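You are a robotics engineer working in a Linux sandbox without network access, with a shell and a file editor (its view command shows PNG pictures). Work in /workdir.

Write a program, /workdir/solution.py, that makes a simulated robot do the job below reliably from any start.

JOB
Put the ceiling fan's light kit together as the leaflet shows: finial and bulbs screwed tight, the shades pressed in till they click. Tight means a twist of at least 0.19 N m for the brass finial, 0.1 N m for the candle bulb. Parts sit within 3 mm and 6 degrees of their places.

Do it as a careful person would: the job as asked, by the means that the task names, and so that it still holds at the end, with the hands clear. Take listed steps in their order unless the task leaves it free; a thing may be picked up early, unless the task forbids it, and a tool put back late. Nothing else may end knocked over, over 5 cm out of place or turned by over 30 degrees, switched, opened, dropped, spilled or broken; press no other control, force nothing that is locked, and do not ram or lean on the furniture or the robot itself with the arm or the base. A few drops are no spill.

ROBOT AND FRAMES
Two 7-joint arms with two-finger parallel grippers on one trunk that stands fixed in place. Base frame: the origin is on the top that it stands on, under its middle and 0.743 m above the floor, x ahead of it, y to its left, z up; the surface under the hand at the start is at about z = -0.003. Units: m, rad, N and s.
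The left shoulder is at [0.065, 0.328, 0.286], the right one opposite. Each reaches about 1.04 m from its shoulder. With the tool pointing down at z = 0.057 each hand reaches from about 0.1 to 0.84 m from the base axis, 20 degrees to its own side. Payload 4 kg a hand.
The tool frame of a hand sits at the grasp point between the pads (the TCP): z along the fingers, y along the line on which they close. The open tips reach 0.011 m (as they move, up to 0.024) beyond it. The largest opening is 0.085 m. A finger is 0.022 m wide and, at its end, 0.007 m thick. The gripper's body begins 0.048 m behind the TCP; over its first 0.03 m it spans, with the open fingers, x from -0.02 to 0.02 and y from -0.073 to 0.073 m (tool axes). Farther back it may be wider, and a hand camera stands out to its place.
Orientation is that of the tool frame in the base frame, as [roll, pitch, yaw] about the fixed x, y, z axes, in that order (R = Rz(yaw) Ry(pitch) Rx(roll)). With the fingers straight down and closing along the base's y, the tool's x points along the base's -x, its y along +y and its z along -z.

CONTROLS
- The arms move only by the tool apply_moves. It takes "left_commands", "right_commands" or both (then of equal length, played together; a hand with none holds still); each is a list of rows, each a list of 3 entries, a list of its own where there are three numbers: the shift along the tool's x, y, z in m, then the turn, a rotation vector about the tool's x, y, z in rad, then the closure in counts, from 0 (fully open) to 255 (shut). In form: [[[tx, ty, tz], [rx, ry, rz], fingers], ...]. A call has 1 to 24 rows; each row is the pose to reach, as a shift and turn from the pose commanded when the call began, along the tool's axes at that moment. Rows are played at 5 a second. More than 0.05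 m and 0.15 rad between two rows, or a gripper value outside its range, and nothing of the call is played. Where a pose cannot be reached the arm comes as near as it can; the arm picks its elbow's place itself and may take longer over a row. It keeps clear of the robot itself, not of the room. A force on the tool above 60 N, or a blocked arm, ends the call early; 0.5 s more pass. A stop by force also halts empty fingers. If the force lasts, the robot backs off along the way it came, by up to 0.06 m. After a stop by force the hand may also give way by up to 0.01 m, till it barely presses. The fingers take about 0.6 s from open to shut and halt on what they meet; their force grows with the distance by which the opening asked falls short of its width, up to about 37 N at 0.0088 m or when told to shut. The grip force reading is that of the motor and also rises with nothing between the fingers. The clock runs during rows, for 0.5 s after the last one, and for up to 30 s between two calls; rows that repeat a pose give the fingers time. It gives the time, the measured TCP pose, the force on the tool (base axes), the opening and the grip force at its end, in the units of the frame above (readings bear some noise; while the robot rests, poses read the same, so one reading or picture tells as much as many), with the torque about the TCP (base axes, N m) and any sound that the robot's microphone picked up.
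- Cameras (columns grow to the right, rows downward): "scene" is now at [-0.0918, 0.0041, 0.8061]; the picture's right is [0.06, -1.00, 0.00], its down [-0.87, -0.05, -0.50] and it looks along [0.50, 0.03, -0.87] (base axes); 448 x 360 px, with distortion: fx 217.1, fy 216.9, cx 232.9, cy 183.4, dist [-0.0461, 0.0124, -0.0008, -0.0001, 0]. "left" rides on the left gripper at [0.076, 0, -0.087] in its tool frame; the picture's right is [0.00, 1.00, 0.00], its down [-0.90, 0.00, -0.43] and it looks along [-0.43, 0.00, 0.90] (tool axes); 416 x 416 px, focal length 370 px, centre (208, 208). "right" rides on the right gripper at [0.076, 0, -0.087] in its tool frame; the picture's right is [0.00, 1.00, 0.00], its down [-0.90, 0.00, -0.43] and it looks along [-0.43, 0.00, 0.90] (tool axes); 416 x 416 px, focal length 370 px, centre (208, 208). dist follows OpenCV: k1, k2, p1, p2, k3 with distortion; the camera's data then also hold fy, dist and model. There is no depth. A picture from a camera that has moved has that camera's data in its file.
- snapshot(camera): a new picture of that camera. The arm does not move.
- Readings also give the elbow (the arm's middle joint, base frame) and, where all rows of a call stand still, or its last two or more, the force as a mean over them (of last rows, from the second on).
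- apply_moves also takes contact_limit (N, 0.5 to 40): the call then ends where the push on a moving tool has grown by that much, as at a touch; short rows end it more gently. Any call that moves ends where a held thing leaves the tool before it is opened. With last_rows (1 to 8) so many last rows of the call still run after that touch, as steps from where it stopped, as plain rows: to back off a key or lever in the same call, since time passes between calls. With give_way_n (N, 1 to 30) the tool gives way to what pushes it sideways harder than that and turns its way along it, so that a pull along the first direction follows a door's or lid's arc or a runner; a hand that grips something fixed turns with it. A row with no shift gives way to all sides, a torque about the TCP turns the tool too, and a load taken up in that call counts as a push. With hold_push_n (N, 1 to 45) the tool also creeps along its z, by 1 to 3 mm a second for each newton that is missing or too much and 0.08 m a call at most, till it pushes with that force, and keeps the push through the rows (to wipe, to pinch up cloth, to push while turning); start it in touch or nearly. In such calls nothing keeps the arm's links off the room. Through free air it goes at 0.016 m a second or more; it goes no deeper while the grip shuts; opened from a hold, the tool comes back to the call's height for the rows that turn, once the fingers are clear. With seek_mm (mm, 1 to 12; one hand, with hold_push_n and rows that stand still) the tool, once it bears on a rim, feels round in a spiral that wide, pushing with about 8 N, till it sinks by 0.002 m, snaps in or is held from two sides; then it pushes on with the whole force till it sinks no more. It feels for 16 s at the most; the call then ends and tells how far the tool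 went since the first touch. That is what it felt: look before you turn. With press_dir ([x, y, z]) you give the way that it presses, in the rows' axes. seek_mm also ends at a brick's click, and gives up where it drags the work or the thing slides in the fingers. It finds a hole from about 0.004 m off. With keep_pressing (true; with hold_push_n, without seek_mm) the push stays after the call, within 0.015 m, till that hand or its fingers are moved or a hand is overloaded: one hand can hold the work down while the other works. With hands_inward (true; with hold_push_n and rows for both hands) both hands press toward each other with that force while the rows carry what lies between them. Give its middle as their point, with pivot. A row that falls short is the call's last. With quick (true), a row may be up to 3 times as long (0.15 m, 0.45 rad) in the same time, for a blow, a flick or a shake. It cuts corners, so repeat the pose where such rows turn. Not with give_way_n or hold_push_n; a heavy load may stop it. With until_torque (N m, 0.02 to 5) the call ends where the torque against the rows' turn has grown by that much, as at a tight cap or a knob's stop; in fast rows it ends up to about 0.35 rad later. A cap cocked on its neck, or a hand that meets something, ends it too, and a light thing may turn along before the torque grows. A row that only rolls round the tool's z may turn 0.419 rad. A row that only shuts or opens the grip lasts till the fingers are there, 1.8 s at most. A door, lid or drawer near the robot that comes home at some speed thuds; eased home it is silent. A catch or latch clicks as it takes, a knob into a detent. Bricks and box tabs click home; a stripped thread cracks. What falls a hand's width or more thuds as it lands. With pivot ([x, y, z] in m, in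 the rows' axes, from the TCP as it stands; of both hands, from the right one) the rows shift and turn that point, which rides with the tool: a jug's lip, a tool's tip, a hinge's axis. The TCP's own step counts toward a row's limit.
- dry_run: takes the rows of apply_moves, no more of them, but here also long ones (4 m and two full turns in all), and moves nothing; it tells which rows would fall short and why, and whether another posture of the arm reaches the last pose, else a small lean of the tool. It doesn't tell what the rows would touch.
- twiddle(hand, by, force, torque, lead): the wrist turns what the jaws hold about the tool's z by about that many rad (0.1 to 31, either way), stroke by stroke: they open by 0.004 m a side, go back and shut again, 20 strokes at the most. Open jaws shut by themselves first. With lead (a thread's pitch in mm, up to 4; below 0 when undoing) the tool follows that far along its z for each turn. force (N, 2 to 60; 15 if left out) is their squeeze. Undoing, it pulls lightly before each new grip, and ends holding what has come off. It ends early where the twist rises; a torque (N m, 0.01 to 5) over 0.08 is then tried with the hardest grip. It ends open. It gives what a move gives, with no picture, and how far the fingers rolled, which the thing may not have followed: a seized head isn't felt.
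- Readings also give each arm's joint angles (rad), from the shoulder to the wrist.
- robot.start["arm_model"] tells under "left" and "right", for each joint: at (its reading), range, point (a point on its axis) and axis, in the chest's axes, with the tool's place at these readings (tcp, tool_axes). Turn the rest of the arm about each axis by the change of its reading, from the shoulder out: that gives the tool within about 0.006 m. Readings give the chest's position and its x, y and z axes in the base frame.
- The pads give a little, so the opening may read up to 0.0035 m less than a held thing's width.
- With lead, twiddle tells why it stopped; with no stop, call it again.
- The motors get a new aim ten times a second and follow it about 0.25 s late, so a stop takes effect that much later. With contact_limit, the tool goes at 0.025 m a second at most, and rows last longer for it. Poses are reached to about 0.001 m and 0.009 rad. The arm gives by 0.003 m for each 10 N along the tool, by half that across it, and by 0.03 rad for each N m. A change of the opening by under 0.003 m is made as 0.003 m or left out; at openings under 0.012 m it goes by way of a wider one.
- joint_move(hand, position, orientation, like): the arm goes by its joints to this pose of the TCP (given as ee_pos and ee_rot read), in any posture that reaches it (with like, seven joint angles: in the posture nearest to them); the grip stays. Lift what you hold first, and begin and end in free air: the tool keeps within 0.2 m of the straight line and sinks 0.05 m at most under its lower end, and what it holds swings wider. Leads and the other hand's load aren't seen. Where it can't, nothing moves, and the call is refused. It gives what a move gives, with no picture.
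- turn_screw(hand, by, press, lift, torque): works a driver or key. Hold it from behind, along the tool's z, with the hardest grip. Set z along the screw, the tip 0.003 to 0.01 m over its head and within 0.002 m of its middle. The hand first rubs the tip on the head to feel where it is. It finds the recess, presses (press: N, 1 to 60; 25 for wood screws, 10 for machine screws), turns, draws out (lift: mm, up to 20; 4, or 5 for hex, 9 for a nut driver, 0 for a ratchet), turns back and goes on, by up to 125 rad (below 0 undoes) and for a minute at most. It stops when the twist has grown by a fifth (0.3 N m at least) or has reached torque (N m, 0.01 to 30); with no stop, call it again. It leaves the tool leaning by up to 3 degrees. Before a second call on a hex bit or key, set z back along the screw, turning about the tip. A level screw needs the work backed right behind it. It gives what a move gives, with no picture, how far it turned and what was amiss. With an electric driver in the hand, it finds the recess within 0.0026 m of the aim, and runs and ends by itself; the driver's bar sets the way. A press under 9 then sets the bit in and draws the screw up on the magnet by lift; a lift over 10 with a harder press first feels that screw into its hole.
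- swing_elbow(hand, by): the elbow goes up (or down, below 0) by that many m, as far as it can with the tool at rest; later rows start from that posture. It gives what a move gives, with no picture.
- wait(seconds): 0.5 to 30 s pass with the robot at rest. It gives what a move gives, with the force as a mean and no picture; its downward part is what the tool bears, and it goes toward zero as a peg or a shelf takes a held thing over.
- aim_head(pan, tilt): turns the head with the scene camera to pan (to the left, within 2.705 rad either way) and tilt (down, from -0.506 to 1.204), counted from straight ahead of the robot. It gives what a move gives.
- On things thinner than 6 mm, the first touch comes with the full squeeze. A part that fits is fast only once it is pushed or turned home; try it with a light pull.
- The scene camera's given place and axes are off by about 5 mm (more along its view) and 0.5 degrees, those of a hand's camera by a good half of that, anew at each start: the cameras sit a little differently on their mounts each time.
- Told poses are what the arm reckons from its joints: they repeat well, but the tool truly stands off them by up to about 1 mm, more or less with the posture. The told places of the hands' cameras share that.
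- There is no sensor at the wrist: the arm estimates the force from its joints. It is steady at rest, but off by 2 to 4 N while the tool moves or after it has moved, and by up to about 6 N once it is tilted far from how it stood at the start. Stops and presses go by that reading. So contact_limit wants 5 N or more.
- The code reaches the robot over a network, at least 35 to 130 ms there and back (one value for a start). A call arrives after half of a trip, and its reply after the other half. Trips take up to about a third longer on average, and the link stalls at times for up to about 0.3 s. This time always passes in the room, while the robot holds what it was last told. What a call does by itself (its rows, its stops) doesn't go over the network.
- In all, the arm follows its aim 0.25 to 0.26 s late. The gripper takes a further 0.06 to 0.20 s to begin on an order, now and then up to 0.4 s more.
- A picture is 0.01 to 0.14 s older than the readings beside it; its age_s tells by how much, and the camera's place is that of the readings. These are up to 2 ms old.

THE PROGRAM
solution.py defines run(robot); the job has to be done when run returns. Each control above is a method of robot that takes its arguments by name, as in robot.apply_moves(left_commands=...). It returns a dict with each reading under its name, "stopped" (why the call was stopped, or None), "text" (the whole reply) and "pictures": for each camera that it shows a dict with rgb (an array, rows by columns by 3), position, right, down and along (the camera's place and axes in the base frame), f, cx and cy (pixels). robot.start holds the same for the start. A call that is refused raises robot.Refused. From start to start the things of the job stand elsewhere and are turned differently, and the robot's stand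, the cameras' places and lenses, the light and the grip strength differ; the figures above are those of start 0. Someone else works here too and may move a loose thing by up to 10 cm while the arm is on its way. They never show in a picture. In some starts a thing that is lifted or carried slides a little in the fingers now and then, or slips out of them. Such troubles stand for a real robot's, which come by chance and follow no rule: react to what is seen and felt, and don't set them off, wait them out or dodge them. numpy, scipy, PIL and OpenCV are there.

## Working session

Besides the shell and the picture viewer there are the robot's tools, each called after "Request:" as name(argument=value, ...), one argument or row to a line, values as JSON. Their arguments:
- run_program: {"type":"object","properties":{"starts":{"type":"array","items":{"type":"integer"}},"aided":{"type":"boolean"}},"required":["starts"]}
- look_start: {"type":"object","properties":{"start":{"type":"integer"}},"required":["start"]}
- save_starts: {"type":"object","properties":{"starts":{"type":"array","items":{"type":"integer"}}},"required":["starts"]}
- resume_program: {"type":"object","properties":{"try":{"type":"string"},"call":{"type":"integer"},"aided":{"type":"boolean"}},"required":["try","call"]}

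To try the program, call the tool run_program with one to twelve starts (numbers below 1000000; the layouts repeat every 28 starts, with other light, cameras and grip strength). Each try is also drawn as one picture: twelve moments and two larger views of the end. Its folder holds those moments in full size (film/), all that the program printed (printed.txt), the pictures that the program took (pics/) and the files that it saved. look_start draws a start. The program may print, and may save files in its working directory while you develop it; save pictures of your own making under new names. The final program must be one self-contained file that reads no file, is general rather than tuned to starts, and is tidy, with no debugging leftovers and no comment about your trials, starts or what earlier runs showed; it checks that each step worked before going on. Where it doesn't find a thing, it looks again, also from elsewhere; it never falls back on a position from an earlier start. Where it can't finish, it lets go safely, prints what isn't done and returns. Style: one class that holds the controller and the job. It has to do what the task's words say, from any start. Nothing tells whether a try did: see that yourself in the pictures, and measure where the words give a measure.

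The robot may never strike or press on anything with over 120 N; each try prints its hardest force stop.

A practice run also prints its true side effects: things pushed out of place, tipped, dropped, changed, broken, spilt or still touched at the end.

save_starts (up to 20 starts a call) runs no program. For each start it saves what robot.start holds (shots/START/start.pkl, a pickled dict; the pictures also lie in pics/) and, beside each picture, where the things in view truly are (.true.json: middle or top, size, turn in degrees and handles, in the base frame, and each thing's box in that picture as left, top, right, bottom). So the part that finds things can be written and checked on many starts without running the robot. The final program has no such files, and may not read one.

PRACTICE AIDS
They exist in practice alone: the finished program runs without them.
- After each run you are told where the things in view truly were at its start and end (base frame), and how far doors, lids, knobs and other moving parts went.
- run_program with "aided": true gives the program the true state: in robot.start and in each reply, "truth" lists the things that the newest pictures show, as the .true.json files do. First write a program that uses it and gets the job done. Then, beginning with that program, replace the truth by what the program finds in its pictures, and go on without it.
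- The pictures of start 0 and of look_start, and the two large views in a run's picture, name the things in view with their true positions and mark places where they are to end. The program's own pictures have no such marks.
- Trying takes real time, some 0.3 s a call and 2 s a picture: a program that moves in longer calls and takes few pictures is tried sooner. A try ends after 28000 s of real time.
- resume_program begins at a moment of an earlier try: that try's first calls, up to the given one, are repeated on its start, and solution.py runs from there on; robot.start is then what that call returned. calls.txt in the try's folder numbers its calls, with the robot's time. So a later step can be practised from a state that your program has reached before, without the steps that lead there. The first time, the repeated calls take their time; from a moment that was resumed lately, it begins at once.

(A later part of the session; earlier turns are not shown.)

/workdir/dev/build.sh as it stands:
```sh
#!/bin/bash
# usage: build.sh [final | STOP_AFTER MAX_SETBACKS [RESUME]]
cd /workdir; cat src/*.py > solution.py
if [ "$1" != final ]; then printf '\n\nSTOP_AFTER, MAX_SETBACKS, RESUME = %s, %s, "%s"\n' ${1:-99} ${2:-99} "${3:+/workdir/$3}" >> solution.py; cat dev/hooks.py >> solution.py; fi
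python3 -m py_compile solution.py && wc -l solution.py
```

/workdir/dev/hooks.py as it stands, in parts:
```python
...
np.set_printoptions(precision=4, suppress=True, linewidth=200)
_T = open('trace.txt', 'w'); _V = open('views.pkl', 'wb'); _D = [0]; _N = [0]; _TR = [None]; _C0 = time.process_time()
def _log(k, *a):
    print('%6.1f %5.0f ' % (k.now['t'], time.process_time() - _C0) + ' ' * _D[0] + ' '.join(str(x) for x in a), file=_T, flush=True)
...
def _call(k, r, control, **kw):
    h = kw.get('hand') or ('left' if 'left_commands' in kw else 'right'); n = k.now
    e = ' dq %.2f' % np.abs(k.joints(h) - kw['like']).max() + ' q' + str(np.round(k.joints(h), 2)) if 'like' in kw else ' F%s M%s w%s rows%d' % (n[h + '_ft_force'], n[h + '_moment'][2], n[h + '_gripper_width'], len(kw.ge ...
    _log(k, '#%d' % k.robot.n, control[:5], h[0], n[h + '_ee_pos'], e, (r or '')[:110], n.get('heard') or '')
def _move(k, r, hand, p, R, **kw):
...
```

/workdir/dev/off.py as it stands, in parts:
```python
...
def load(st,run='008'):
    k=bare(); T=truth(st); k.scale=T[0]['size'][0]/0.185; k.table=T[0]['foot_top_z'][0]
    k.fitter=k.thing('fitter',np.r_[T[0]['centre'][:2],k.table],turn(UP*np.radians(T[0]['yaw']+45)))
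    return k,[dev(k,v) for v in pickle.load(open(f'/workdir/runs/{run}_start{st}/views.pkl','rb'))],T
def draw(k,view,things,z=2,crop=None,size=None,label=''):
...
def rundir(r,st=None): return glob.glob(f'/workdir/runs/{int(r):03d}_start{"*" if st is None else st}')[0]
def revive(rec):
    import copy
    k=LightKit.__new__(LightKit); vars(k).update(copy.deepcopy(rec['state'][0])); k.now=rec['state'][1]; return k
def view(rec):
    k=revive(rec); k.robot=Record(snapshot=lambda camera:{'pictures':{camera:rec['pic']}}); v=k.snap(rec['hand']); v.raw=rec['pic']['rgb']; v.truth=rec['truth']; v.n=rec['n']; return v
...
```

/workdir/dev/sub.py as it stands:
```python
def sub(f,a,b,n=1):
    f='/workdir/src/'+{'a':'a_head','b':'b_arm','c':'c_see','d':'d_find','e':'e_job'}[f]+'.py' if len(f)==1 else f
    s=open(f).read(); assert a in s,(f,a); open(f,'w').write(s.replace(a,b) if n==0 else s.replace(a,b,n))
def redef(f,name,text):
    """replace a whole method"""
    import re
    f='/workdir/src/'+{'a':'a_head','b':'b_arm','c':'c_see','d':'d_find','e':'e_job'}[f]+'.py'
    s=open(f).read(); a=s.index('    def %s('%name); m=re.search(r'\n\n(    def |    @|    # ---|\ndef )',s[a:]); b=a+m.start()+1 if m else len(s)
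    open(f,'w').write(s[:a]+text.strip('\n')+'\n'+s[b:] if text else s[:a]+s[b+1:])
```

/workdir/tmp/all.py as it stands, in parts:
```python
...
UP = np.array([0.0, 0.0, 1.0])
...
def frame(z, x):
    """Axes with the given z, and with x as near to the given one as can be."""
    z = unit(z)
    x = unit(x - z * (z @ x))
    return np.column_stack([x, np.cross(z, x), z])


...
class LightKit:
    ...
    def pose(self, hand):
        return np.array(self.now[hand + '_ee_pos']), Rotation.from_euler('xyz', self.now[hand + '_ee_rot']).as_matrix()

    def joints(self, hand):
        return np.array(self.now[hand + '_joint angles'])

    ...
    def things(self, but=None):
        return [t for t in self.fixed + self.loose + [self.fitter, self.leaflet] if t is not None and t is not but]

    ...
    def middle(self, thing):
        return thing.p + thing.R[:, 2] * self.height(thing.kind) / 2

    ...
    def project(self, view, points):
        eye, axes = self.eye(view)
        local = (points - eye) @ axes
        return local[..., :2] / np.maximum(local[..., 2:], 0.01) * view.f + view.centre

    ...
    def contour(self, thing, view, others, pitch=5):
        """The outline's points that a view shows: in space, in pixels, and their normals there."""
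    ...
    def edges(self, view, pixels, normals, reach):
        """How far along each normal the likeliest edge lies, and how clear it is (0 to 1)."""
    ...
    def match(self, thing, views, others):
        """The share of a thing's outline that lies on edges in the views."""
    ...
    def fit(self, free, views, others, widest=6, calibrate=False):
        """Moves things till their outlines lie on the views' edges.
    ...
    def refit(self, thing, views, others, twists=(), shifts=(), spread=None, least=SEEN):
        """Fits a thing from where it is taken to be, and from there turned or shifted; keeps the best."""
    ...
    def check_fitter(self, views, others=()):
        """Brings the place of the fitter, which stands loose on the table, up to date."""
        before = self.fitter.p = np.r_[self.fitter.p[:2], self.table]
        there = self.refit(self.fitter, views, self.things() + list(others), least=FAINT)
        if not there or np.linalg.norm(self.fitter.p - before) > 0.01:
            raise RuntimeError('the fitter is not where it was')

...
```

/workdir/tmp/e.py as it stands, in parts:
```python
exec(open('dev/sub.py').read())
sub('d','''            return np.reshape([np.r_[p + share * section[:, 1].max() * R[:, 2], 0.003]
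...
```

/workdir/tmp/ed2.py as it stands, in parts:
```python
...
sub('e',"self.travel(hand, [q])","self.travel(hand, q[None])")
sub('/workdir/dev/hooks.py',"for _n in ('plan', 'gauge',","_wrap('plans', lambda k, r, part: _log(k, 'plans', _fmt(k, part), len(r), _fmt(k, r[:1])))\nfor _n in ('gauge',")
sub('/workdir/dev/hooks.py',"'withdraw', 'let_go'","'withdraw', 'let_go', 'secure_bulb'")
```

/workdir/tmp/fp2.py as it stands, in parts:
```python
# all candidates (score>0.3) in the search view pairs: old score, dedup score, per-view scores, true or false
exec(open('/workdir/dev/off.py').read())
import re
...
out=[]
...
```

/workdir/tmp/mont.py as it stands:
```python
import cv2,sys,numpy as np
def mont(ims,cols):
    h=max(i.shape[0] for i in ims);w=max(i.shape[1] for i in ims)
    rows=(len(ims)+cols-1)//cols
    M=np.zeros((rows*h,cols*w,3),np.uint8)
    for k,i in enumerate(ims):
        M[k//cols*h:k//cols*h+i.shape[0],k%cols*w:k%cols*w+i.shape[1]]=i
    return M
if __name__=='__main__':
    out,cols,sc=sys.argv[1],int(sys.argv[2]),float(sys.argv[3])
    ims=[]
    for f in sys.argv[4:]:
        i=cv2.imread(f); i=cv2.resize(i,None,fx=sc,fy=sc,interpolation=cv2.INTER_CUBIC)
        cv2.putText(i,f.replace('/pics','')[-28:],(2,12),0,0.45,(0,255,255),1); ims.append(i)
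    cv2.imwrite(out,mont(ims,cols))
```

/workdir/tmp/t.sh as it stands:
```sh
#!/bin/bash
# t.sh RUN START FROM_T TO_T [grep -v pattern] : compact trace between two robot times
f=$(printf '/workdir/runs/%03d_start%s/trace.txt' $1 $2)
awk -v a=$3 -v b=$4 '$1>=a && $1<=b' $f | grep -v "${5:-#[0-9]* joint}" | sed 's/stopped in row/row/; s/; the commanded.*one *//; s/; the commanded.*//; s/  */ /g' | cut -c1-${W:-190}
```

View /workdir/tmp/v.png

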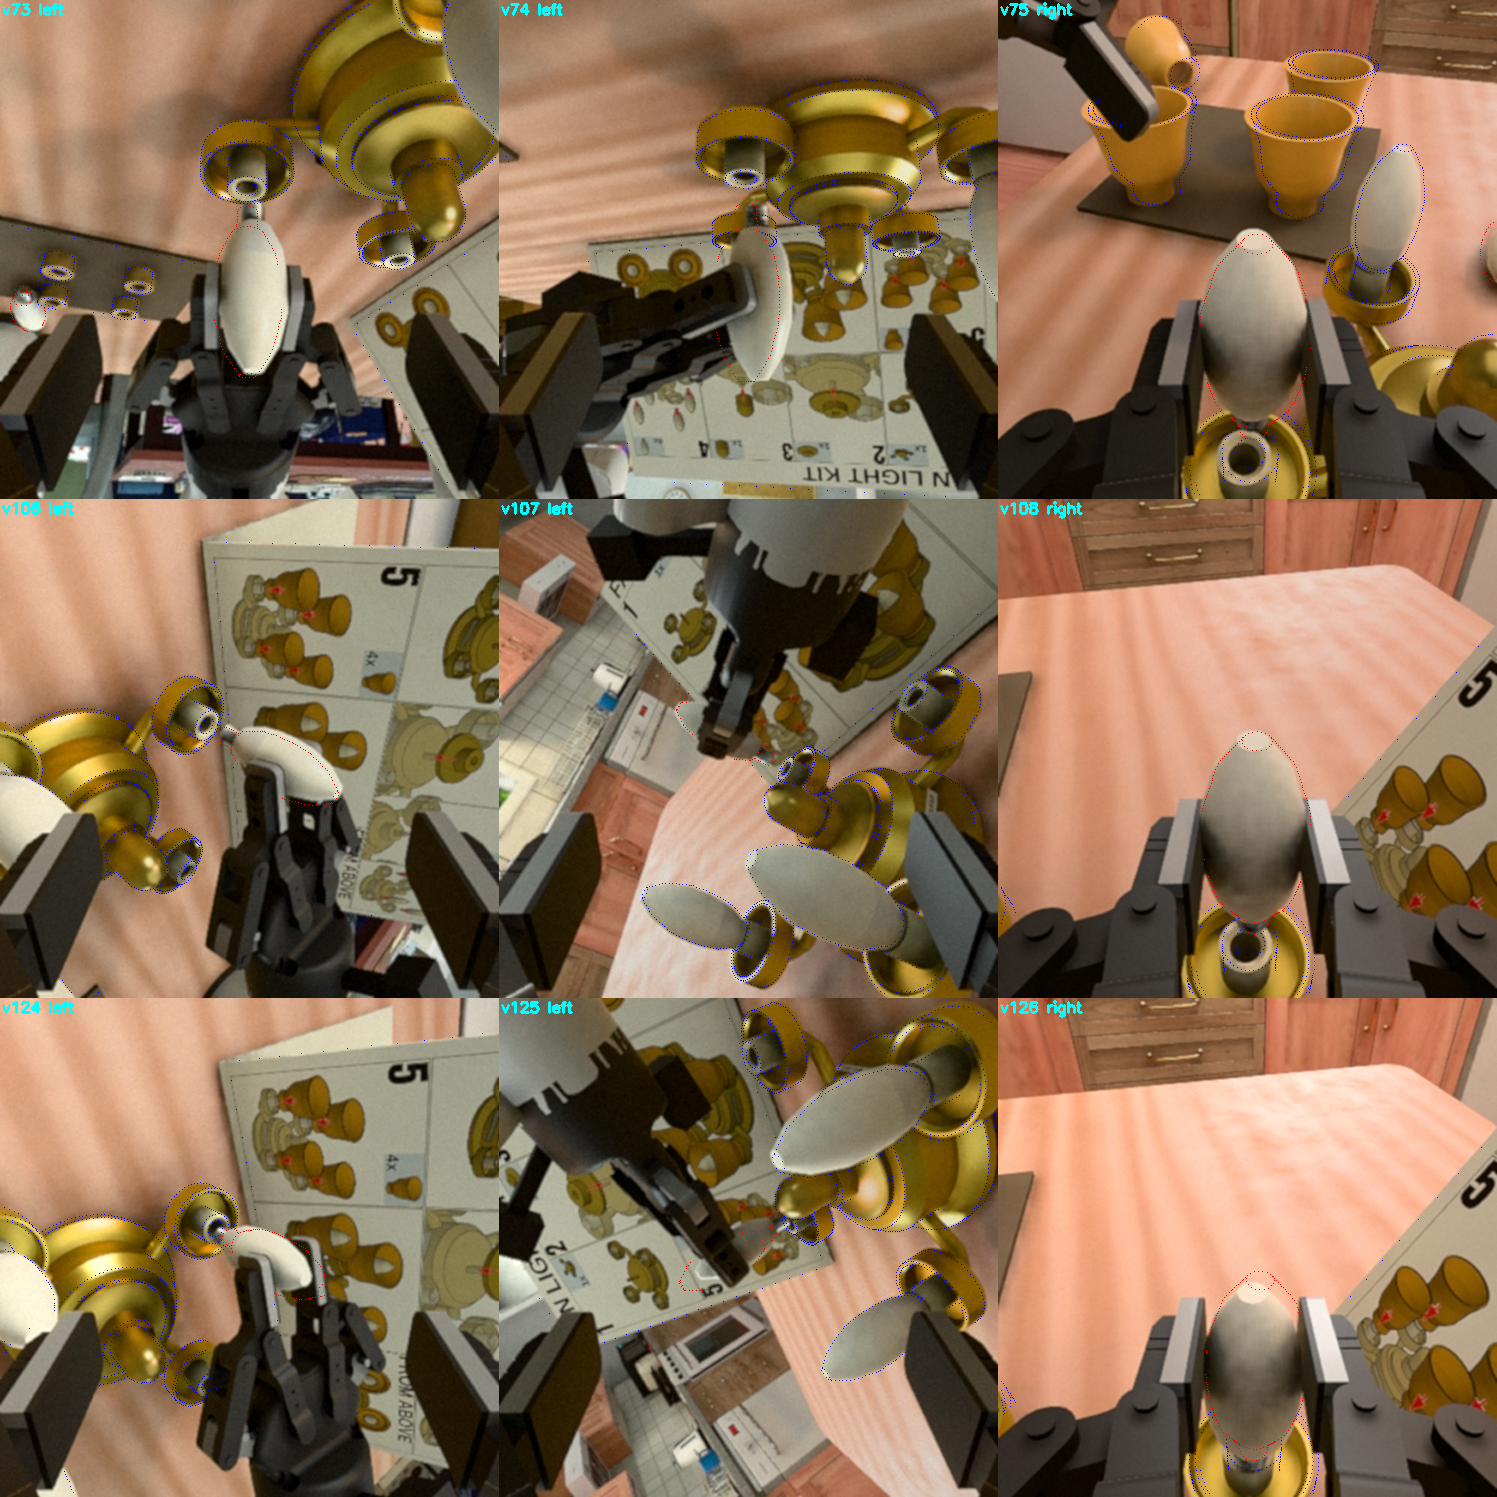

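```bash
cd /workdir && cat > tmp/ml.py <<'EOF'
exec(open('/workdir/dev/off.py').read())
def pick(f,ns):
    f=open(f,'rb'); out={}
    for i in range(max(ns)+1):
        r=pickle.load(f)
        if i in ns: out[i]=r
    return out
N=[75,108,120]
S=pick(rundir(46,43)+'/views.pkl',[n-j for n in N for j in range(3)]); ims=[]
for n in N:
    k=revive(S[n]); V=[view(S[j]) for j in (n-2,n-1,n)]; hand=V[2].hand
    part,R=k.load(hand),k.pose(hand)[1]; part.R=frame(part.R[:,2],R[:,1]); k.check_fitter(V,[part]); p0=part.p.copy()
    k.refit(part,V,k.things(),np.outer([.25,-.25],R[:,1]),np.outer([.006,-.006],UP),[0.0015,0.004,0.004,0.1,0.05,0],least=0)
    print(n,part.score,(part.p-p0)*1e3,[(len(k.contour(part,v,k.things(),3)[0]),round(k.match(part,[v],k.things()),2),round(k.match(k.fitter,[v],k.things()+[part]),2)) for v in V],k.scale,k.mount)
    for v in V:
        z=3; im=draw(k,v,[],z)
        _,px,no=k.contour(part,v,k.things(),3); sl=0.8+0.0007*v.f/np.linalg.norm(v.at-part.p); off,cl=k.edges(v,px,no,sl); sc=cl*np.exp(-0.5*(off/sl)**2)
        for u,s in zip((px+.5)*z,sc): cv2.circle(im,(int(u[0]),int(u[1])),2,(0,int(255*s),int(255*(1-s))),-1)
        c=(k.project(v,k.middle(part))+.5)*z; ims.append(cv2.getRectSubPix(im,(540,540),(float(c[0]),float(c[1]))))
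cv2.imwrite('tmp/v.png',mont(ims,3))
EOF
python3 tmp/ml.py; grep measure_load runs/046_start43/trace.txt | grep -o '<[a-z]* \| 0\.[0-9]*>' | tr -d '\n'; echo; for s in 44 32 29 86 61 64 65 69 35; do grep measure_load runs/046_start$s/trace.txt | grep -o '<[a-z]\| 0\.[0-9]*>' | tr -d '\n'; echo; done
```

```text
75 0.38155982495290436 [ 0.7929 -1.6181  0.4617] [(120, 0.19, 0.41), (125, 0.29, 0.44), (189, 0.55, 0.33)] 0.9375287856883779 {'left': array([-0.001 ,  0.0023,  0.0016,  0.002 ,  0.0023,  0.0036]), 'right': array([-0.0028,  0.0002,  0.0004,  0.0009,  0.0001,  0.006 ])}
108 0.43815481173354237 [-0.3034  0.3991 -1.1373] [(99, 0.21, 0.47), (52, 0.32, 0.54), (170, 0.59, 0.27)] 0.9375287856883779 {'left': array([-0.001 ,  0.0023,  0.0016,  0.002 ,  0.0023,  0.0036]), 'right': array([-0.0028,  0.0002,  0.0004,  0.0009,  0.0001,  0.006 ])}
120 0.31317814641361696 [-0.1988  1.3746 -9.7176] [(98, 0.59, 0.45), (64, 0.23, 0.58), (160, 0.15, 0.17)] 0.9375287856883779 {'left': array([-0.001 ,  0.0023,  0.0016,  0.002 ,  0.0023,  0.0036]), 'right': array([-0.0028,  0.0002,  0.0004,  0.0009,  0.0001,  0.006 ])}
<cover  0.62><cover  0.61><cover  0.64><finial  0.61><bulb  0.63><bulb  0.50><bulb  0.45><bulb  0.61><shade  0.58><shade  0.62><shade  0.63><shade  0.49>
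<c 0.73><f 0.71><b 0.74><b 0.68><b 0.74><b 0.73><s 0.76><s 0.73><s 0.75><s 0.73>
<c 0.60><f 0.65><b 0.63><b 0.72><b 0.64><b 0.60><s 0.64><s 0.65><s 0.75><s 0.70>
<c 0.65><f 0.72><b 0.64><b 0.66><b 0.68><b 0.71><s 0.67><s 0.68><s 0.65><s 0.73>
<c 0.66><f 0.72><b 0.66><b 0.71><b 0.70><b 0.69><s 0.65><s 0.73><s 0.72><s 0.69>
<c 0.70><f 0.77><b 0.68><b 0.71><b 0.72><b 0.77><s 0.71><s 0.77><s 0.75><s 0.76>
<c 0.66><f 0.63><b 0.73><b 0.71><b 0.68><b 0.73><s 0.63><s 0.72><s 0.52><s 0.73>
<c 0.68><f 0.71><b 0.68><b 0.76><b 0.75><b 0.67><s 0.70><s 0.64><s 0.66><s 0.68>
<c 0.68><f 0.75><b 0.71><b 0.73><b 0.69><b 0.70><s 0.73><s 0.72><s 0.73><s 0.75>
<c 0.63><c 0.64><f 0.66><b 0.64><b 0.63><b 0.66><b 0.64><s 0.76><s 0.70><s 0.64><s 0.69>
```

View /workdir/tmp/v.png

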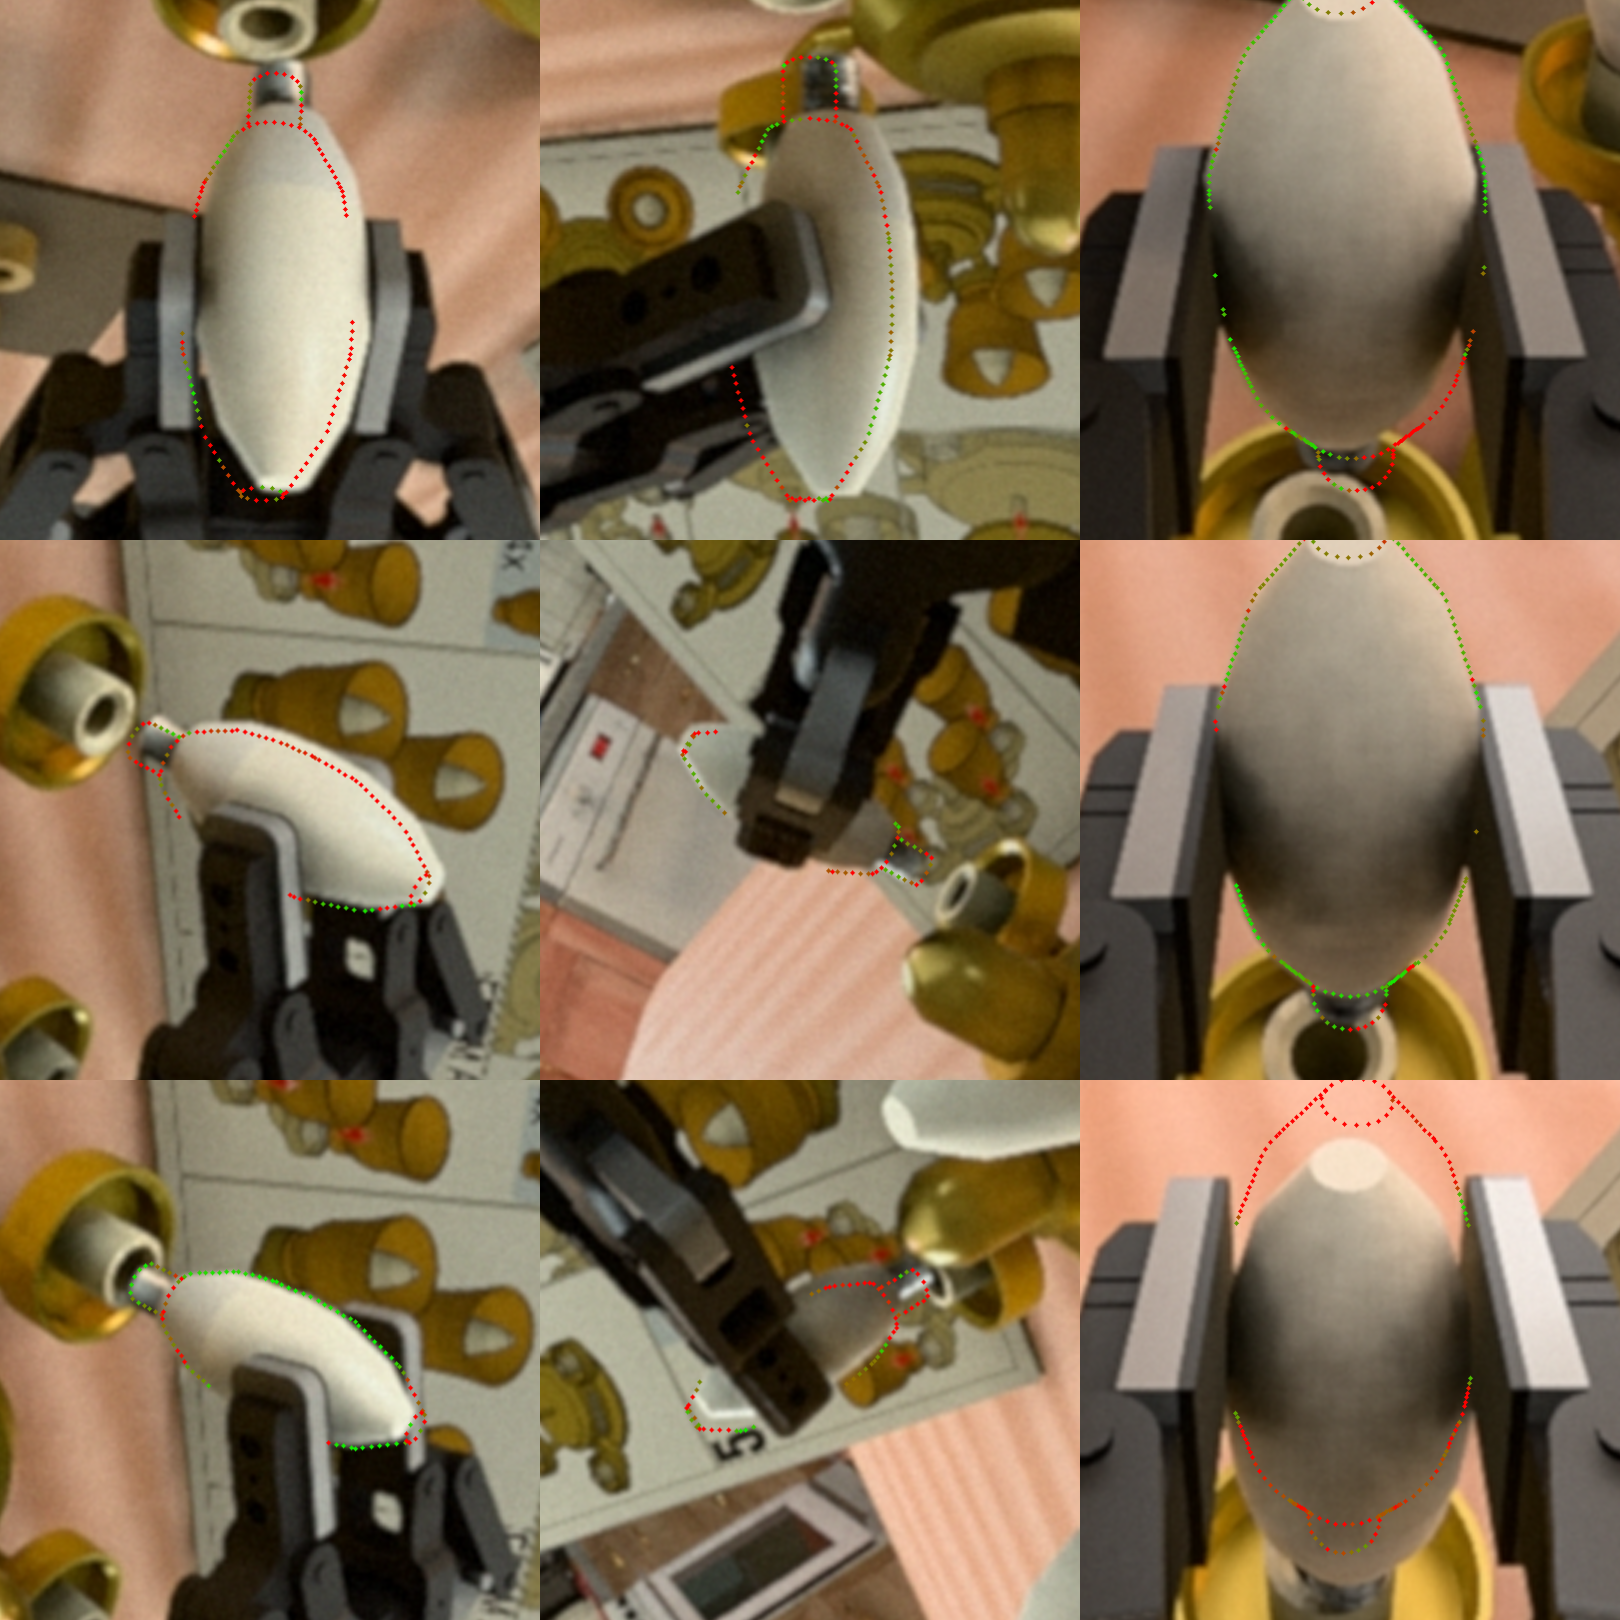

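```bash
cd /workdir; cat tmp/o1.txt tmp/o2.txt; pgrep -af fp2.py; cat >> dev/off.py <<'EOF'
def pick(f,ns):
    f=open(f,'rb'); out={}
    for i in range(max(ns)+1):
        r=pickle.load(f)
        if i in ns: out[i]=r
    return out
EOF
cat > tmp/cal.py <<'EOF'
exec(open('/workdir/dev/off.py').read())
run,st=sys.argv[1:3]; ns=[int(x) for x in sys.argv[3:]]
S=pick(rundir(run,st)+'/views.pkl',list(range(10))+ns+[n+1 for n in ns])
k=revive(S[9]); V=[view(S[n]) for n in range(9)]
print(k.scale,k.fitter.p,k.mount,[round(k.match(k.fitter,[v],k.fixed),2) for v in V])
for i in range(2):
    k.fit([(k.fitter,[0.01,0.01,0.01,0,0,0.1])],V,k.fixed,10,calibrate=True)
    print(k.scale,k.fitter.p,k.mount,[round(k.match(k.fitter,[v],k.fixed),2) for v in V])
for n in list(range(3,9))+ns:
    k=revive(S[n+1 if n>8 else 9]); v=view(S[n]); p=k.fitter.p.copy(); s0=k.match(k.fitter,[v],k.things())
    k.fit([(k.fitter,[0.01,0.01,0.01,0,0,0.01])],[v],k.things(),10)
    print(n,v.hand,'%.2f %.2f'%(s0,k.match(k.fitter,[v],k.things())),np.round((k.fitter.p-p)*1e3,1),np.round(k.fitter.p*1e3,1),'cam',np.round(v.axes.T@(k.fitter.p-p)*1e3,1),S[n]['state'][1][v.hand+'_joint angles'],S[n]['pic'].get('age_s'))
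EOF
python3 tmp/cal.py 46 43 72 73 74 75 79 80 81 85 86 87 106 107 108
```

```text
done
done
0.9375287856883779 [ 0.5152  0.0686 -0.0078] {'left': array([-0.001 ,  0.0023,  0.0016,  0.002 ,  0.0023,  0.0036]), 'right': array([-0.0028,  0.0002,  0.0004,  0.0009,  0.0001,  0.006 ])} [0.57, 0.56, 0.58, 0.57, 0.69, 0.62, 0.67, 0.73, 0.57]
0.9376412713005019 [ 0.5152  0.0686 -0.0078] {'left': array([-0.001 ,  0.0023,  0.0016,  0.002 ,  0.0023,  0.0036]), 'right': array([-0.0028,  0.0002,  0.0004,  0.0009,  0.    ,  0.006 ])} [0.57, 0.56, 0.58, 0.57, 0.69, 0.62, 0.67, 0.73, 0.57]
0.9375029875164541 [ 0.5152  0.0686 -0.0078] {'left': array([-0.001 ,  0.0023,  0.0016,  0.0021,  0.0023,  0.0035]), 'right': array([-0.0028,  0.0002,  0.0004,  0.0009,  0.0001,  0.006 ])} [0.57, 0.56, 0.58, 0.57, 0.69, 0.62, 0.67, 0.73, 0.57]
3 left 0.57 0.60 [0.5 0.5 0.1] [515.6  69.1  -7.7] cam [ 0.4  0.5 -0.3] [-0.3, 0.71, 0.0, 1.656, -0.745, 1.356, -2.035] 0.041
4 left 0.69 0.73 [ 0.2 -0.6 -0. ] [515.4  68.   -7.8] cam [-0.  -0.6 -0.1] [0.44, 0.546, -0.019, 1.555, -0.141, 0.927, 0.874] 0.05
5 left 0.62 0.63 [ 0.4 -0.2  0.2] [515.6  68.3  -7.6] cam [-0.4  0.2  0.1] [1.084, 0.628, -0.017, 1.667, 0.681, 1.059, 1.012] 0.044
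6 right 0.67 0.69 [-0.6  0.9 -0.5] [514.6  69.5  -8.3] cam [-0.4  0.1  1.1] [0.147, 0.628, -0.023, 1.485, -0.749, 1.028, 0.19] 0.029
7 right 0.73 0.75 [-0.  -0.4  0.1] [515.1  68.2  -7.7] cam [-0.3  0.2  0. ] [0.805, 0.787, -0.031, 1.1, 0.103, 1.251, 1.653] 0.051
8 right 0.57 0.64 [-0.9  0.5  0.2] [514.2  69.1  -7.6] cam [ 0.8 -0.2 -0.7] [1.035, 0.417, -0.009, 2.086, 1.141, 0.415, 1.391] 0.03
72 left 0.59 0.60 [0.  0.8 1.3] [523.1  64.4  -5.6] cam [ 0.   0.3 -1.5] [0.009, 0.41, 0.01, 1.534, -0.351, 1.22, -1.447] 0.045
73 left 0.54 0.59 [-1.4 -0.9 -1.3] [521.7  62.7  -8.1] cam [ 0.4 -0.3  2. ] [0.171, 1.012, -0.005, 0.826, -0.264, 1.815, -0.487] 0.022
74 left 0.50 0.50 [-0.6  0.4 -0. ] [522.5  63.9  -6.9] cam [-0.6 -0.1 -0.2] [-0.206, 0.813, 0.002, 1.518, -0.707, 1.365, -0.695] 0.025
75 right 0.32 0.65 [-1.6  2.  -0.3] [520.2  66.6  -7.8] cam [-2.3  0.9 -0.6] [1.283, 1.019, 0.028, 1.957, -1.049, -1.203, 0.141] 0.051
79 left 0.52 0.60 [-1.4 -0.  -0.6] [521.5  62.8  -8. ] cam [-0.4  0.2  1.5] [0.175, 1.011, -0.002, 0.831, -0.264, 1.812, -0.482] 0.047
80 left 0.47 0.49 [-0.5  1.1  0.7] [522.4  63.9  -6.7] cam [-0.8  0.5 -1.1] [-0.208, 0.813, 0.0, 1.522, -0.707, 1.363, -0.693] 0.027
81 right 0.30 0.65 [-1.2  2.1 -0.5] [520.6  66.8  -7.8] cam [-2.3  0.8 -0.2] [1.278, 1.018, 0.023, 1.96, -1.047, -1.206, 0.138] 0.042
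85 left 0.54 0.58 [-1.  -0.6 -0.6] [522.   62.6  -8. ] cam [-0.1  0.1  1.3] [0.068, 0.899, -0.021, 1.073, -0.349, 1.623, -0.653] 0.026
86 left 0.51 0.55 [-1.   0.5  0.5] [522.   63.8  -7. ] cam [ 0.2 -0.5 -1.1] [-0.581, 1.21, 0.014, 1.988, -1.234, 1.506, -2.107] 0.023
87 right 0.33 0.66 [-1.9  2.1 -0.1] [520.5  66.7  -7.6] cam [-2.5  1.  -0.9] [1.283, 1.019, 0.028, 1.957, -1.047, -1.201, 0.138] 0.049
106 left 0.59 0.59 [-0.1  0.1 -0.2] [523.9  57.7  -7.7] cam [-0.2  0.   0.1] [0.063, 1.121, -0.019, 0.735, -0.777, 1.637, 0.23] 0.021
107 left 0.57 0.60 [-0.1  0.8  0.4] [523.9  58.4  -7.1] cam [-0.4  0.2 -0.7] [-0.414, 1.115, 0.002, 2.122, -1.408, 1.492, -2.073] 0.05
108 right 0.25 0.62 [-0.9  1.3 -0.7] [523.   60.3  -8.3] cam [-1.1  1.3 -0.4] [1.117, 1.03, 0.026, 1.873, -1.438, -1.244, 0.244] 0.042
```

```bash
cd /workdir && grep STEP runs/046_start69/trace.txt | head -5; python3 - <<'EOF'
exec(open('dev/sub.py').read())
sub('dev/hooks.py',"""    _log(k, '#%d' % k.robot.n,""","""    if control == 'apply_moves': print(k.robot.n, h[0], k.joints(h), n[h + '_elbow'], np.round(k.pose(h)[1][:, 2], 3), [l for l in n['text'].splitlines() if not l.startswith(('left_', 'right_', 'chest', 'head', 't:'))], file=_Q, flush=True)
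    _log(k, '#%d' % k.robot.n,""")
sub('dev/hooks.py',"_T = open('trace.txt', 'w');","_T = open('trace.txt', 'w'); _Q = open('joints.txt', 'w');")
EOF
python3 - <<'EOF'
import pickle,numpy as np
O=pickle.load(open('/workdir/tmp/fp0.pkl','rb'))+pickle.load(open('/workdir/tmp/fp1.pkl','rb'))
for kind in ('cover','shade','bulb','finial'):
    for ok in (True,False):
        X=[o for o in O if o[2]==kind and o[3]==ok]
        if not X: continue
        A=np.array([[o[4],o[5],o[6],min(o[7])] for o in X])
        print(kind,ok,len(X))
        for j,nm in enumerate(('old','d2','d3','minview')):
            s=np.sort(A[:,j]); print('   ',nm,np.round(s[:10] if ok else s[::-1][:10],2),'med %.2f'%np.median(s))
for o in sorted([o for o in O if not o[3]],key=lambda o:-o[4])[:22]: print(o[0],o[1],o[2],np.round(o[4:7],2),np.round(o[7],2),np.round(o[8],3))
EOF
```

```text
 151.3    47 STEP at call 39 scale 1.058 table -0.0068
 151.3    47 STEP at call 39 scale 1.058 table -0.0068
 235.6    54 STEP at call 74 scale 1.058 table -0.0068
 235.6    54 STEP at call 74 scale 1.058 table -0.0068
 324.6    60 STEP at call 116 scale 1.058 table -0.0068
cover True 37
    old [0.66 0.66 0.67 0.67 0.67 0.69 0.7  0.7  0.7  0.7 ] med 0.77
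    d2 [0.64 0.64 0.65 0.65 0.67 0.67 0.68 0.69 0.7  0.7 ] med 0.76
    d3 [0.63 0.64 0.65 0.65 0.66 0.67 0.68 0.68 0.69 0.69] med 0.75
    minview [0.51 0.58 0.58 0.58 0.6  0.61 0.62 0.62 0.63 0.65] med 0.70
cover False 33
    old [0.47 0.47 0.39 0.36 0.35 0.35 0.34 0.34 0.34 0.34] med 0.32
    d2 [0.45 0.43 0.35 0.34 0.33 0.33 0.32 0.32 0.31 0.31] med 0.30
    d3 [0.45 0.41 0.39 0.36 0.34 0.34 0.33 0.33 0.32 0.32] med 0.30
    minview [0.45 0.34 0.32 0.26 0.25 0.23 0.22 0.22 0.21 0.21] med 0.15
shade True 129
    old [0.51 0.61 0.61 0.62 0.62 0.63 0.64 0.64 0.64 0.65] med 0.77
    d2 [0.5  0.6  0.61 0.62 0.62 0.63 0.63 0.64 0.65 0.65] med 0.78
    d3 [0.49 0.6  0.61 0.61 0.61 0.62 0.63 0.63 0.65 0.65] med 0.78
    minview [0.42 0.53 0.57 0.57 0.57 0.57 0.58 0.58 0.6  0.61] med 0.72
shade False 28
    old [0.76 0.72 0.68 0.68 0.67 0.67 0.48 0.46 0.46 0.45] med 0.39
    d2 [0.75 0.71 0.68 0.67 0.67 0.66 0.41 0.37 0.34 0.33] med 0.30
    d3 [0.74 0.72 0.68 0.68 0.67 0.66 0.42 0.37 0.33 0.32] med 0.29
    minview [0.74 0.66 0.65 0.64 0.62 0.61 0.32 0.28 0.25 0.24] med 0.16
bulb True 138
    old [0.42 0.53 0.54 0.55 0.55 0.55 0.55 0.57 0.57 0.58] med 0.68
    d2 [0.43 0.54 0.54 0.55 0.56 0.57 0.57 0.57 0.58 0.58] med 0.69
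    d3 [0.39 0.54 0.54 0.55 0.55 0.56 0.57 0.57 0.57 0.58] med 0.68
    minview [0.42 0.44 0.45 0.45 0.46 0.49 0.49 0.5  0.51 0.51] med 0.63
bulb False 6
    old [0.73 0.68 0.66 0.65 0.64 0.47] med 0.66
    d2 [0.74 0.68 0.68 0.67 0.66 0.47] med 0.68
    d3 [0.76 0.69 0.68 0.68 0.66 0.47] med 0.68
    minview [0.67 0.62 0.62 0.61 0.57 0.47] med 0.62
finial True 31
    old [0.5  0.5  0.5  0.5  0.52 0.52 0.53 0.53 0.56 0.59] med 0.61
    d2 [0.48 0.49 0.5  0.51 0.52 0.52 0.53 0.53 0.56 0.56] med 0.61
    d3 [0.46 0.49 0.49 0.51 0.52 0.52 0.53 0.55 0.55 0.55] med 0.60
    minview [0.29 0.37 0.38 0.39 0.42 0.45 0.46 0.47 0.47 0.49] med 0.54
finial False 65
    old [0.58 0.5  0.5  0.5  0.48 0.47 0.47 0.46 0.46 0.45] med 0.36
    d2 [0.59 0.51 0.5  0.46 0.44 0.43 0.39 0.39 0.39 0.39] med 0.31
    d3 [0.62 0.51 0.43 0.42 0.41 0.4  0.4  0.4  0.35 0.35] med 0.30
    minview [0.55 0.52 0.51 0.5  0.5  0.49 0.46 0.45 0.45 0.44] med 0.29
046_start44 11 shade [0.76 0.75 0.74] [0.75 0.74] [0.907 0.268 0.045]
045_start112 10 bulb [0.73 0.74 0.76] [0.73 0.67] [0.187 0.017 0.012]
046_start29 11 shade [0.72 0.71 0.72] [0.77 0.64] [0.852 0.328 0.046]
046_start65 11 shade [0.68 0.68 0.68] [0.65 0.69] [0.882 0.252 0.039]
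045_start124 14 bulb [0.68 0.68 0.68] [0.69 0.62] [0.418 0.164 0.013]
046_start42 11 shade [0.68 0.67 0.68] [0.66 0.67] [0.912 0.256 0.04 ]
046_start42 11 shade [0.67 0.67 0.67] [0.62 0.7 ] [0.855 0.083 0.039]
046_start64 11 shade [0.67 0.66 0.66] [0.71 0.61] [0.87  0.211 0.043]
044_start4 10 bulb [0.66 0.68 0.69] [0.62 0.65] [0.073 0.237 0.015]
044_start28 10 bulb [0.65 0.67 0.68] [0.61 0.64] [0.189 0.021 0.013]
045_start16 10 bulb [0.64 0.66 0.66] [0.66 0.57] [0.248 0.051 0.014]
046_start42 9 finial [0.58 0.59 0.62] [0.58 0.49] [0.258 0.281 0.01 ]
044_start12 12 finial [0.5  0.51 0.51] [0.5] [0.899 0.219 0.013]
045_start16 12 finial [0.5  0.5  0.41] [0.51] [0.714 0.32  0.014]
044_start12 10 finial [0.5  0.46 0.4 ] [0.5  0.44] [0.206 0.218 0.013]
046_start42 9 shade [0.48 0.34 0.33] [0.62 0.17] [0.283 0.276 0.031]
046_start86 11 finial [0.48 0.34 0.32] [0.44 0.46] [0.668 0.326 0.013]
045_start16 14 bulb [0.47 0.47 0.47] [0.47] [0.257 0.063 0.023]
046_start61 11 finial [0.47 0.39 0.35] [0.52 0.39] [0.684 0.257 0.015]
044_start1 10 finial [0.47 0.38 0.34] [0.5  0.34] [0.199 0.317 0.012]
044_start37 12 cover [0.47 0.43 0.41] [0.46 0.45] [0.702 0.03  0.009]
045_start119 12 cover [0.47 0.45 0.45] [0.56 0.34] [0.765 0.353 0.015]
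```

```bash
cd /workdir && dev/build.sh 2 0 runs/046_start69/state116.pkl
```

```text
1450 solution.py
```

Request:
resume_program(
  try="046_start69",
  call=116,
)

```text
start 69: the program ran to its end; ended at 528 s after 60 calls; force stops 0; side effects: none; picture: runs/047_start69/film.png
truly, at the start (base frame, m): fan light fitter middle [0.497, -0.001, 0.037], turned 89.0 degrees; brass centre cover middle [0.277, 0.288, 0.011], turned 176.0 degrees; brass finial middle [0.188, 0.294, 0.018], turned 176.0 degrees; candle bulb middle [0.272, 0.219, 0.046], turned 176.0 degrees; candle bulb middle [0.197, 0.113, 0.016], turned 52.0 degrees; candle bulb middle [0.213, 0.188, 0.016], turned 76.0 degrees; candle bulb middle [0.149, 0.154, 0.016], turned -75.0 degrees; amber tulip shade middle [0.85, 0.21, 0.043], turned -19.0 degrees; amber tulip shade middle [0.685, 0.233, 0.043], turned 175.0 degrees; amber tulip shade middle [0.807, 0.09, 0.043], turned 175.0 degrees; amber tulip shade middle [0.684, 0.12, 0.043], turned 91.0 degrees; fan light leaflet middle [0.405, -0.236, 0.125], turned 170.0 degrees; bulb board middle [0.233, 0.206, 0.005], turned 176.0 degrees; shade board middle [0.746, 0.161, -0.004], turned 175.0 degrees
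truly, at the end (base frame, m): fan light fitter middle [0.493, -0.001, 0.037], turned 84.0 degrees; brass centre cover middle [0.492, -0.001, 0.055], turned 135.0 degrees; brass finial middle [0.493, -0.001, 0.086], turned 114.0 degrees; candle bulb middle [0.272, 0.219, 0.046], turned 176.0 degrees; candle bulb middle [0.197, 0.113, 0.016], turned 52.0 degrees; candle bulb middle [0.213, 0.188, 0.016], turned 76.0 degrees; candle bulb middle [0.149, 0.154, 0.016], turned -75.0 degrees; amber tulip shade middle [0.85, 0.21, 0.043], turned -19.0 degrees; amber tulip shade middle [0.685, 0.233, 0.043], turned 175.0 degrees; amber tulip shade middle [0.807, 0.09, 0.043], turned 175.0 degrees; amber tulip shade middle [0.684, 0.12, 0.043], turned 91.0 degrees; bulb board middle [0.233, 0.206, 0.005], turned 176.0 degrees; fan light leaflet middle [0.405, -0.236, 0.125], turned 170.0 degrees; shade board middle [0.746, 0.161, -0.004], turned 175.0 degrees
truly, parts that move: keep carton short first flap turns from 0 (shut) to 190 (open) degrees: 152.3 at the start, 152.3 to 152.3 on the way, 152.3 at the end; keep carton long front flap turns from 0 (shut) to 190 (open) degrees: 145.9 at the start, 145.9 to 145.9 on the way, 145.9 at the end; keep carton long rear flap turns from 0 (shut) to 190 (open) degrees: 150.1 at the start, 150.1 to 150.1 on the way, 150.1 at the end
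stopped early
t 527.8 cpu 3 calls 176 pics 4 undone ['bulb', 'bulb', 'bulb', 'bulb', 'shade', 'shade', 'shade', 'shade'] MB 172
```

```bash
cd /workdir && W=110 tmp/t.sh 47 69 349 470 "joint\|off" | head -34; cut -c1-210 runs/047_start69/joints.txt | sed -n '6,20p'
```

```text
 349.7 1 hold_fitter None [0.4968 0.0001 0.1068] 0.0408 -> left
 349.7 1 snap left v1 [0.474 0.073 0.254] [ 0.12 -0.41 -0.9 ]
 349.7 1 refit <fitter [ 0.4955 -0.0002 0.0434] [0.73 0.68 0. ] 0.77> [v1] True
 351.1 1 #128 apply l [0.4954, -0.0001, 0.1389] F[0.8, -0.2, 0.0] M-0.05 w0.0408 rows1 
 353.1 1 #129 apply l [0.4957, 0.0001, 0.1064] F[0.1, -0.2, 0.6] M0.01 w0.0408 rows7 
 359.1 1 #130 apply l [0.4953, -0.0006, 0.1054] F[0.4, -0.6, -1.4] M-0.01 w0.0273 rows20 
 360.4 1 #131 apply l [0.4953, -0.0006, 0.1054] F[1.8, 0.2, -1.7] M-0.04 w0.0411 rows2 
 365.3 1 #132 apply l [0.4956, 0.0002, 0.1062] F[1.2, 1.3, 0.9] M-0.19 w0.0411 rows14 
 371.3 1 #133 apply l [0.4939, -0.0009, 0.1047] F[-3.1, -0.5, 1.0] M-0.19 w0.0273 rows20 
 372.5 1 #134 apply l [0.4958, 0.0004, 0.105] F[0.7, 1.4, -1.1] M-0.11 w0.0411 rows2 
 377.5 1 #135 apply l [0.4951, -0.0004, 0.104] F[0.0, -0.3, -0.7] M-0.04 w0.0411 rows14 
 383.1 1 #136 apply l [0.4941, -0.0013, 0.1024] F[-2.9, 0.1, -0.9] M-0.02 w0.0273 rows20 
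 385.1 1 #137 apply l [0.494, -0.0013, 0.1023] F[1.1, 0.9, -1.2] M-0.1 w0.0408 rows2 
 390.1 1 #138 apply l [0.4976, 0.0015, 0.1033] F[1.1, 0.3, -1.8] M-0.15 w0.0408 rows14 
 396.0 1 #139 apply l [0.4926, -0.002, 0.1023] F[-3.9, 0.9, -0.7] M-0.01 w0.0267 rows20 
 398.2 1 #140 apply l [0.4923, -0.0022, 0.1021] F[2.1, 2.1, -0.4] M-0.06 w0.0408 rows2 
 403.2 1 #141 apply l [0.4974, 0.0009, 0.1013] F[-1.0, 0.3, -0.5] M-0.11 w0.0408 rows14 
 408.6 1 #142 apply l [0.4925, -0.0021, 0.1015] F[-4.8, -0.4, 1.0] M-0.05 w0.0273 rows20 
 410.7 1 #143 apply l [0.4915, -0.0025, 0.1009] F[1.7, 1.1, -1.0] M-0.08 w0.0411 rows2 
 415.7 1 #144 apply l [0.498, 0.0011, 0.0997] F[-2.0, 1.1, -0.4] M-0.12 w0.0417 rows14 
 421.0 1 #145 apply l [0.4929, -0.0015, 0.1005] F[-7.6, -1.3, 1.3] M-0.13 w0.0267 rows20 
 423.3 1 #146 apply l [0.4911, -0.0026, 0.1001] F[1.1, 0.5, 0.1] M-0.12 w0.0411 rows2 
 428.3 1 #147 apply l [0.4983, 0.0026, 0.0985] F[-4.2, 0.7, -0.4] M-0.27 w0.0417 rows14 
 435.2 1 #148 apply l [0.4921, -0.0016, 0.0986] F[-10.8, -0.2, 2.5] M-0.14 w0.0267 rows20 
 437.7 1 #149 apply l [0.4875, -0.0028, 0.0976] F[0.3, 0.5, 0.4] M-0.16 w0.0408 rows2 
 442.7 1 #150 apply l [0.5021, 0.0008, 0.0985] F[-9.0, 1.2, -1.7] M-0.23 w0.0417 rows14 
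 448.5 1 #151 apply l [0.4957, -0.0031, 0.0975] F[-3.3, -4.6, 0.6] M-0.09 w0.0276 rows24 
 452.3 1 #152 apply l [0.4932, 0.0007, 0.0973] F[-9.2, -3.6, 2.7] M-0.14 w0.0276 rows16 
 454.8 1 #153 apply l [0.4891, -0.0021, 0.0969] F[0.1, 0.5, -0.3] M-0.06 w0.0405 rows2 
 459.9 1 #154 apply l [0.5075, 0.0075, 0.0977] F[3.1, 1.0, -1.9] M-0.13 w0.0408 rows14 
 465.3 1 #155 apply l [0.5005, 0.0042, 0.098] F[9.9, 4.6, -0.8] M-0.05 w0.0273 rows24 
 469.0 1 #156 apply l [0.4945, -0.0039, 0.0972] F[10.5, 2.1, 1.7] M-0.17 w0.0273 rows16 
128 l [ 0.649  0.712  0.007  1.377 -0.005  1.058 -2.498] [0.282, 0.1682, 0.604] [-0.004  0.002 -1.   ] ["left joints allow a turn about the tool's z of: [6.283, -0.873]"]
129 l [ 0.651  0.754  0.01   1.412 -0.009  0.983 -2.492] [0.2919, 0.1589, 0.592] [-0.005  0.004 -1.   ] ["left joints allow a turn about the tool's z of: [6.283, -0.873]"]
130 l [ 0.093  1.134 -1.272  1.396  1.08   1.379  1.775] [0.438, 0.305, 0.469] [-0.    -0.002 -1.   ] ["left joints allow a turn about the tool's z of: [1.396, -5.934]"]
131 l [ 0.094  1.134 -1.271  1.396  1.08   1.379  1.775] [0.438, 0.3041, 0.469] [-0.    -0.002 -1.   ] ["left joints allow a turn about the tool's z of: [1.396, -5.934]"]
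132 l [ 0.974  0.801  0.59   1.442 -0.482  1.044 -2.136] [0.2371, 0.082, 0.5759] [ 0.002 -0.001 -1.   ] ["left joints allow a turn about the tool's z of: [6.283, 0.0]"]
133 l [ 0.145  1.019 -1.056  1.398  0.897  1.243  1.878] [0.413, 0.287, 0.511] [-0.002 -0.001 -1.   ] ["left joints allow a turn about the tool's z of: [1.396, -5.934]"]
134 l [ 0.143  1.019 -1.054  1.395  0.895  1.243  1.876] [0.4129, 0.288, 0.5111] [-0.002  0.001 -1.   ] ["left joints allow a turn about the tool's z of: [1.396, -5.934]"]
135 l [ 0.977  0.805  0.592  1.445 -0.485  1.037 -2.138] [0.236, 0.08, 0.5748] [ 0.004 -0.001 -1.   ] ["left joints allow a turn about the tool's z of: [6.283, 0.0]"]
136 l [ 0.147  1.021 -1.052  1.4    0.897  1.236  1.881] [0.413, 0.286, 0.51] [-0.003 -0.002 -1.   ] ["left joints allow a turn about the tool's z of: [1.396, -5.934]"]
137 l [ 0.147  1.021 -1.052  1.401  0.899  1.234  1.883] [0.413, 0.286, 0.51] [-0.002 -0.002 -1.   ] ["left joints allow a turn about the tool's z of: [1.396, -5.934]"]
138 l [ 0.965  0.808  0.588  1.438 -0.489  1.042 -2.138] [0.2402, 0.0821, 0.574] [-0.001 -0.003 -1.   ] ["left joints allow a turn about the tool's z of: [6.283, 0.0]"]
139 l [ 0.155  1.005 -1.023  1.405  0.871  1.216  1.89 ] [0.4091, 0.284, 0.516] [-0.004 -0.004 -1.   ] ["left joints allow a turn about the tool's z of: [1.396, -5.934]"]
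140 l [ 0.155  1.005 -1.025  1.407  0.874  1.215  1.897] [0.4091, 0.284, 0.516] [-0.002 -0.004 -1.   ] ["left joints allow a turn about the tool's z of: [1.396, -5.76]"]
141 l [ 0.967  0.81   0.583  1.438 -0.48   1.037 -2.152] [0.2401, 0.081, 0.5731] [ 0.002  0.    -1.   ] ["left joints allow a turn about the tool's z of: [6.283, 0.0]"]
142 l [ 0.161  1.007 -1.018  1.4    0.869  1.22   1.885] [0.4101, 0.2821, 0.515] [-0.006 -0.001 -1.   ] ["left joints allow a turn about the tool's z of: [1.396, -5.934]"]
```

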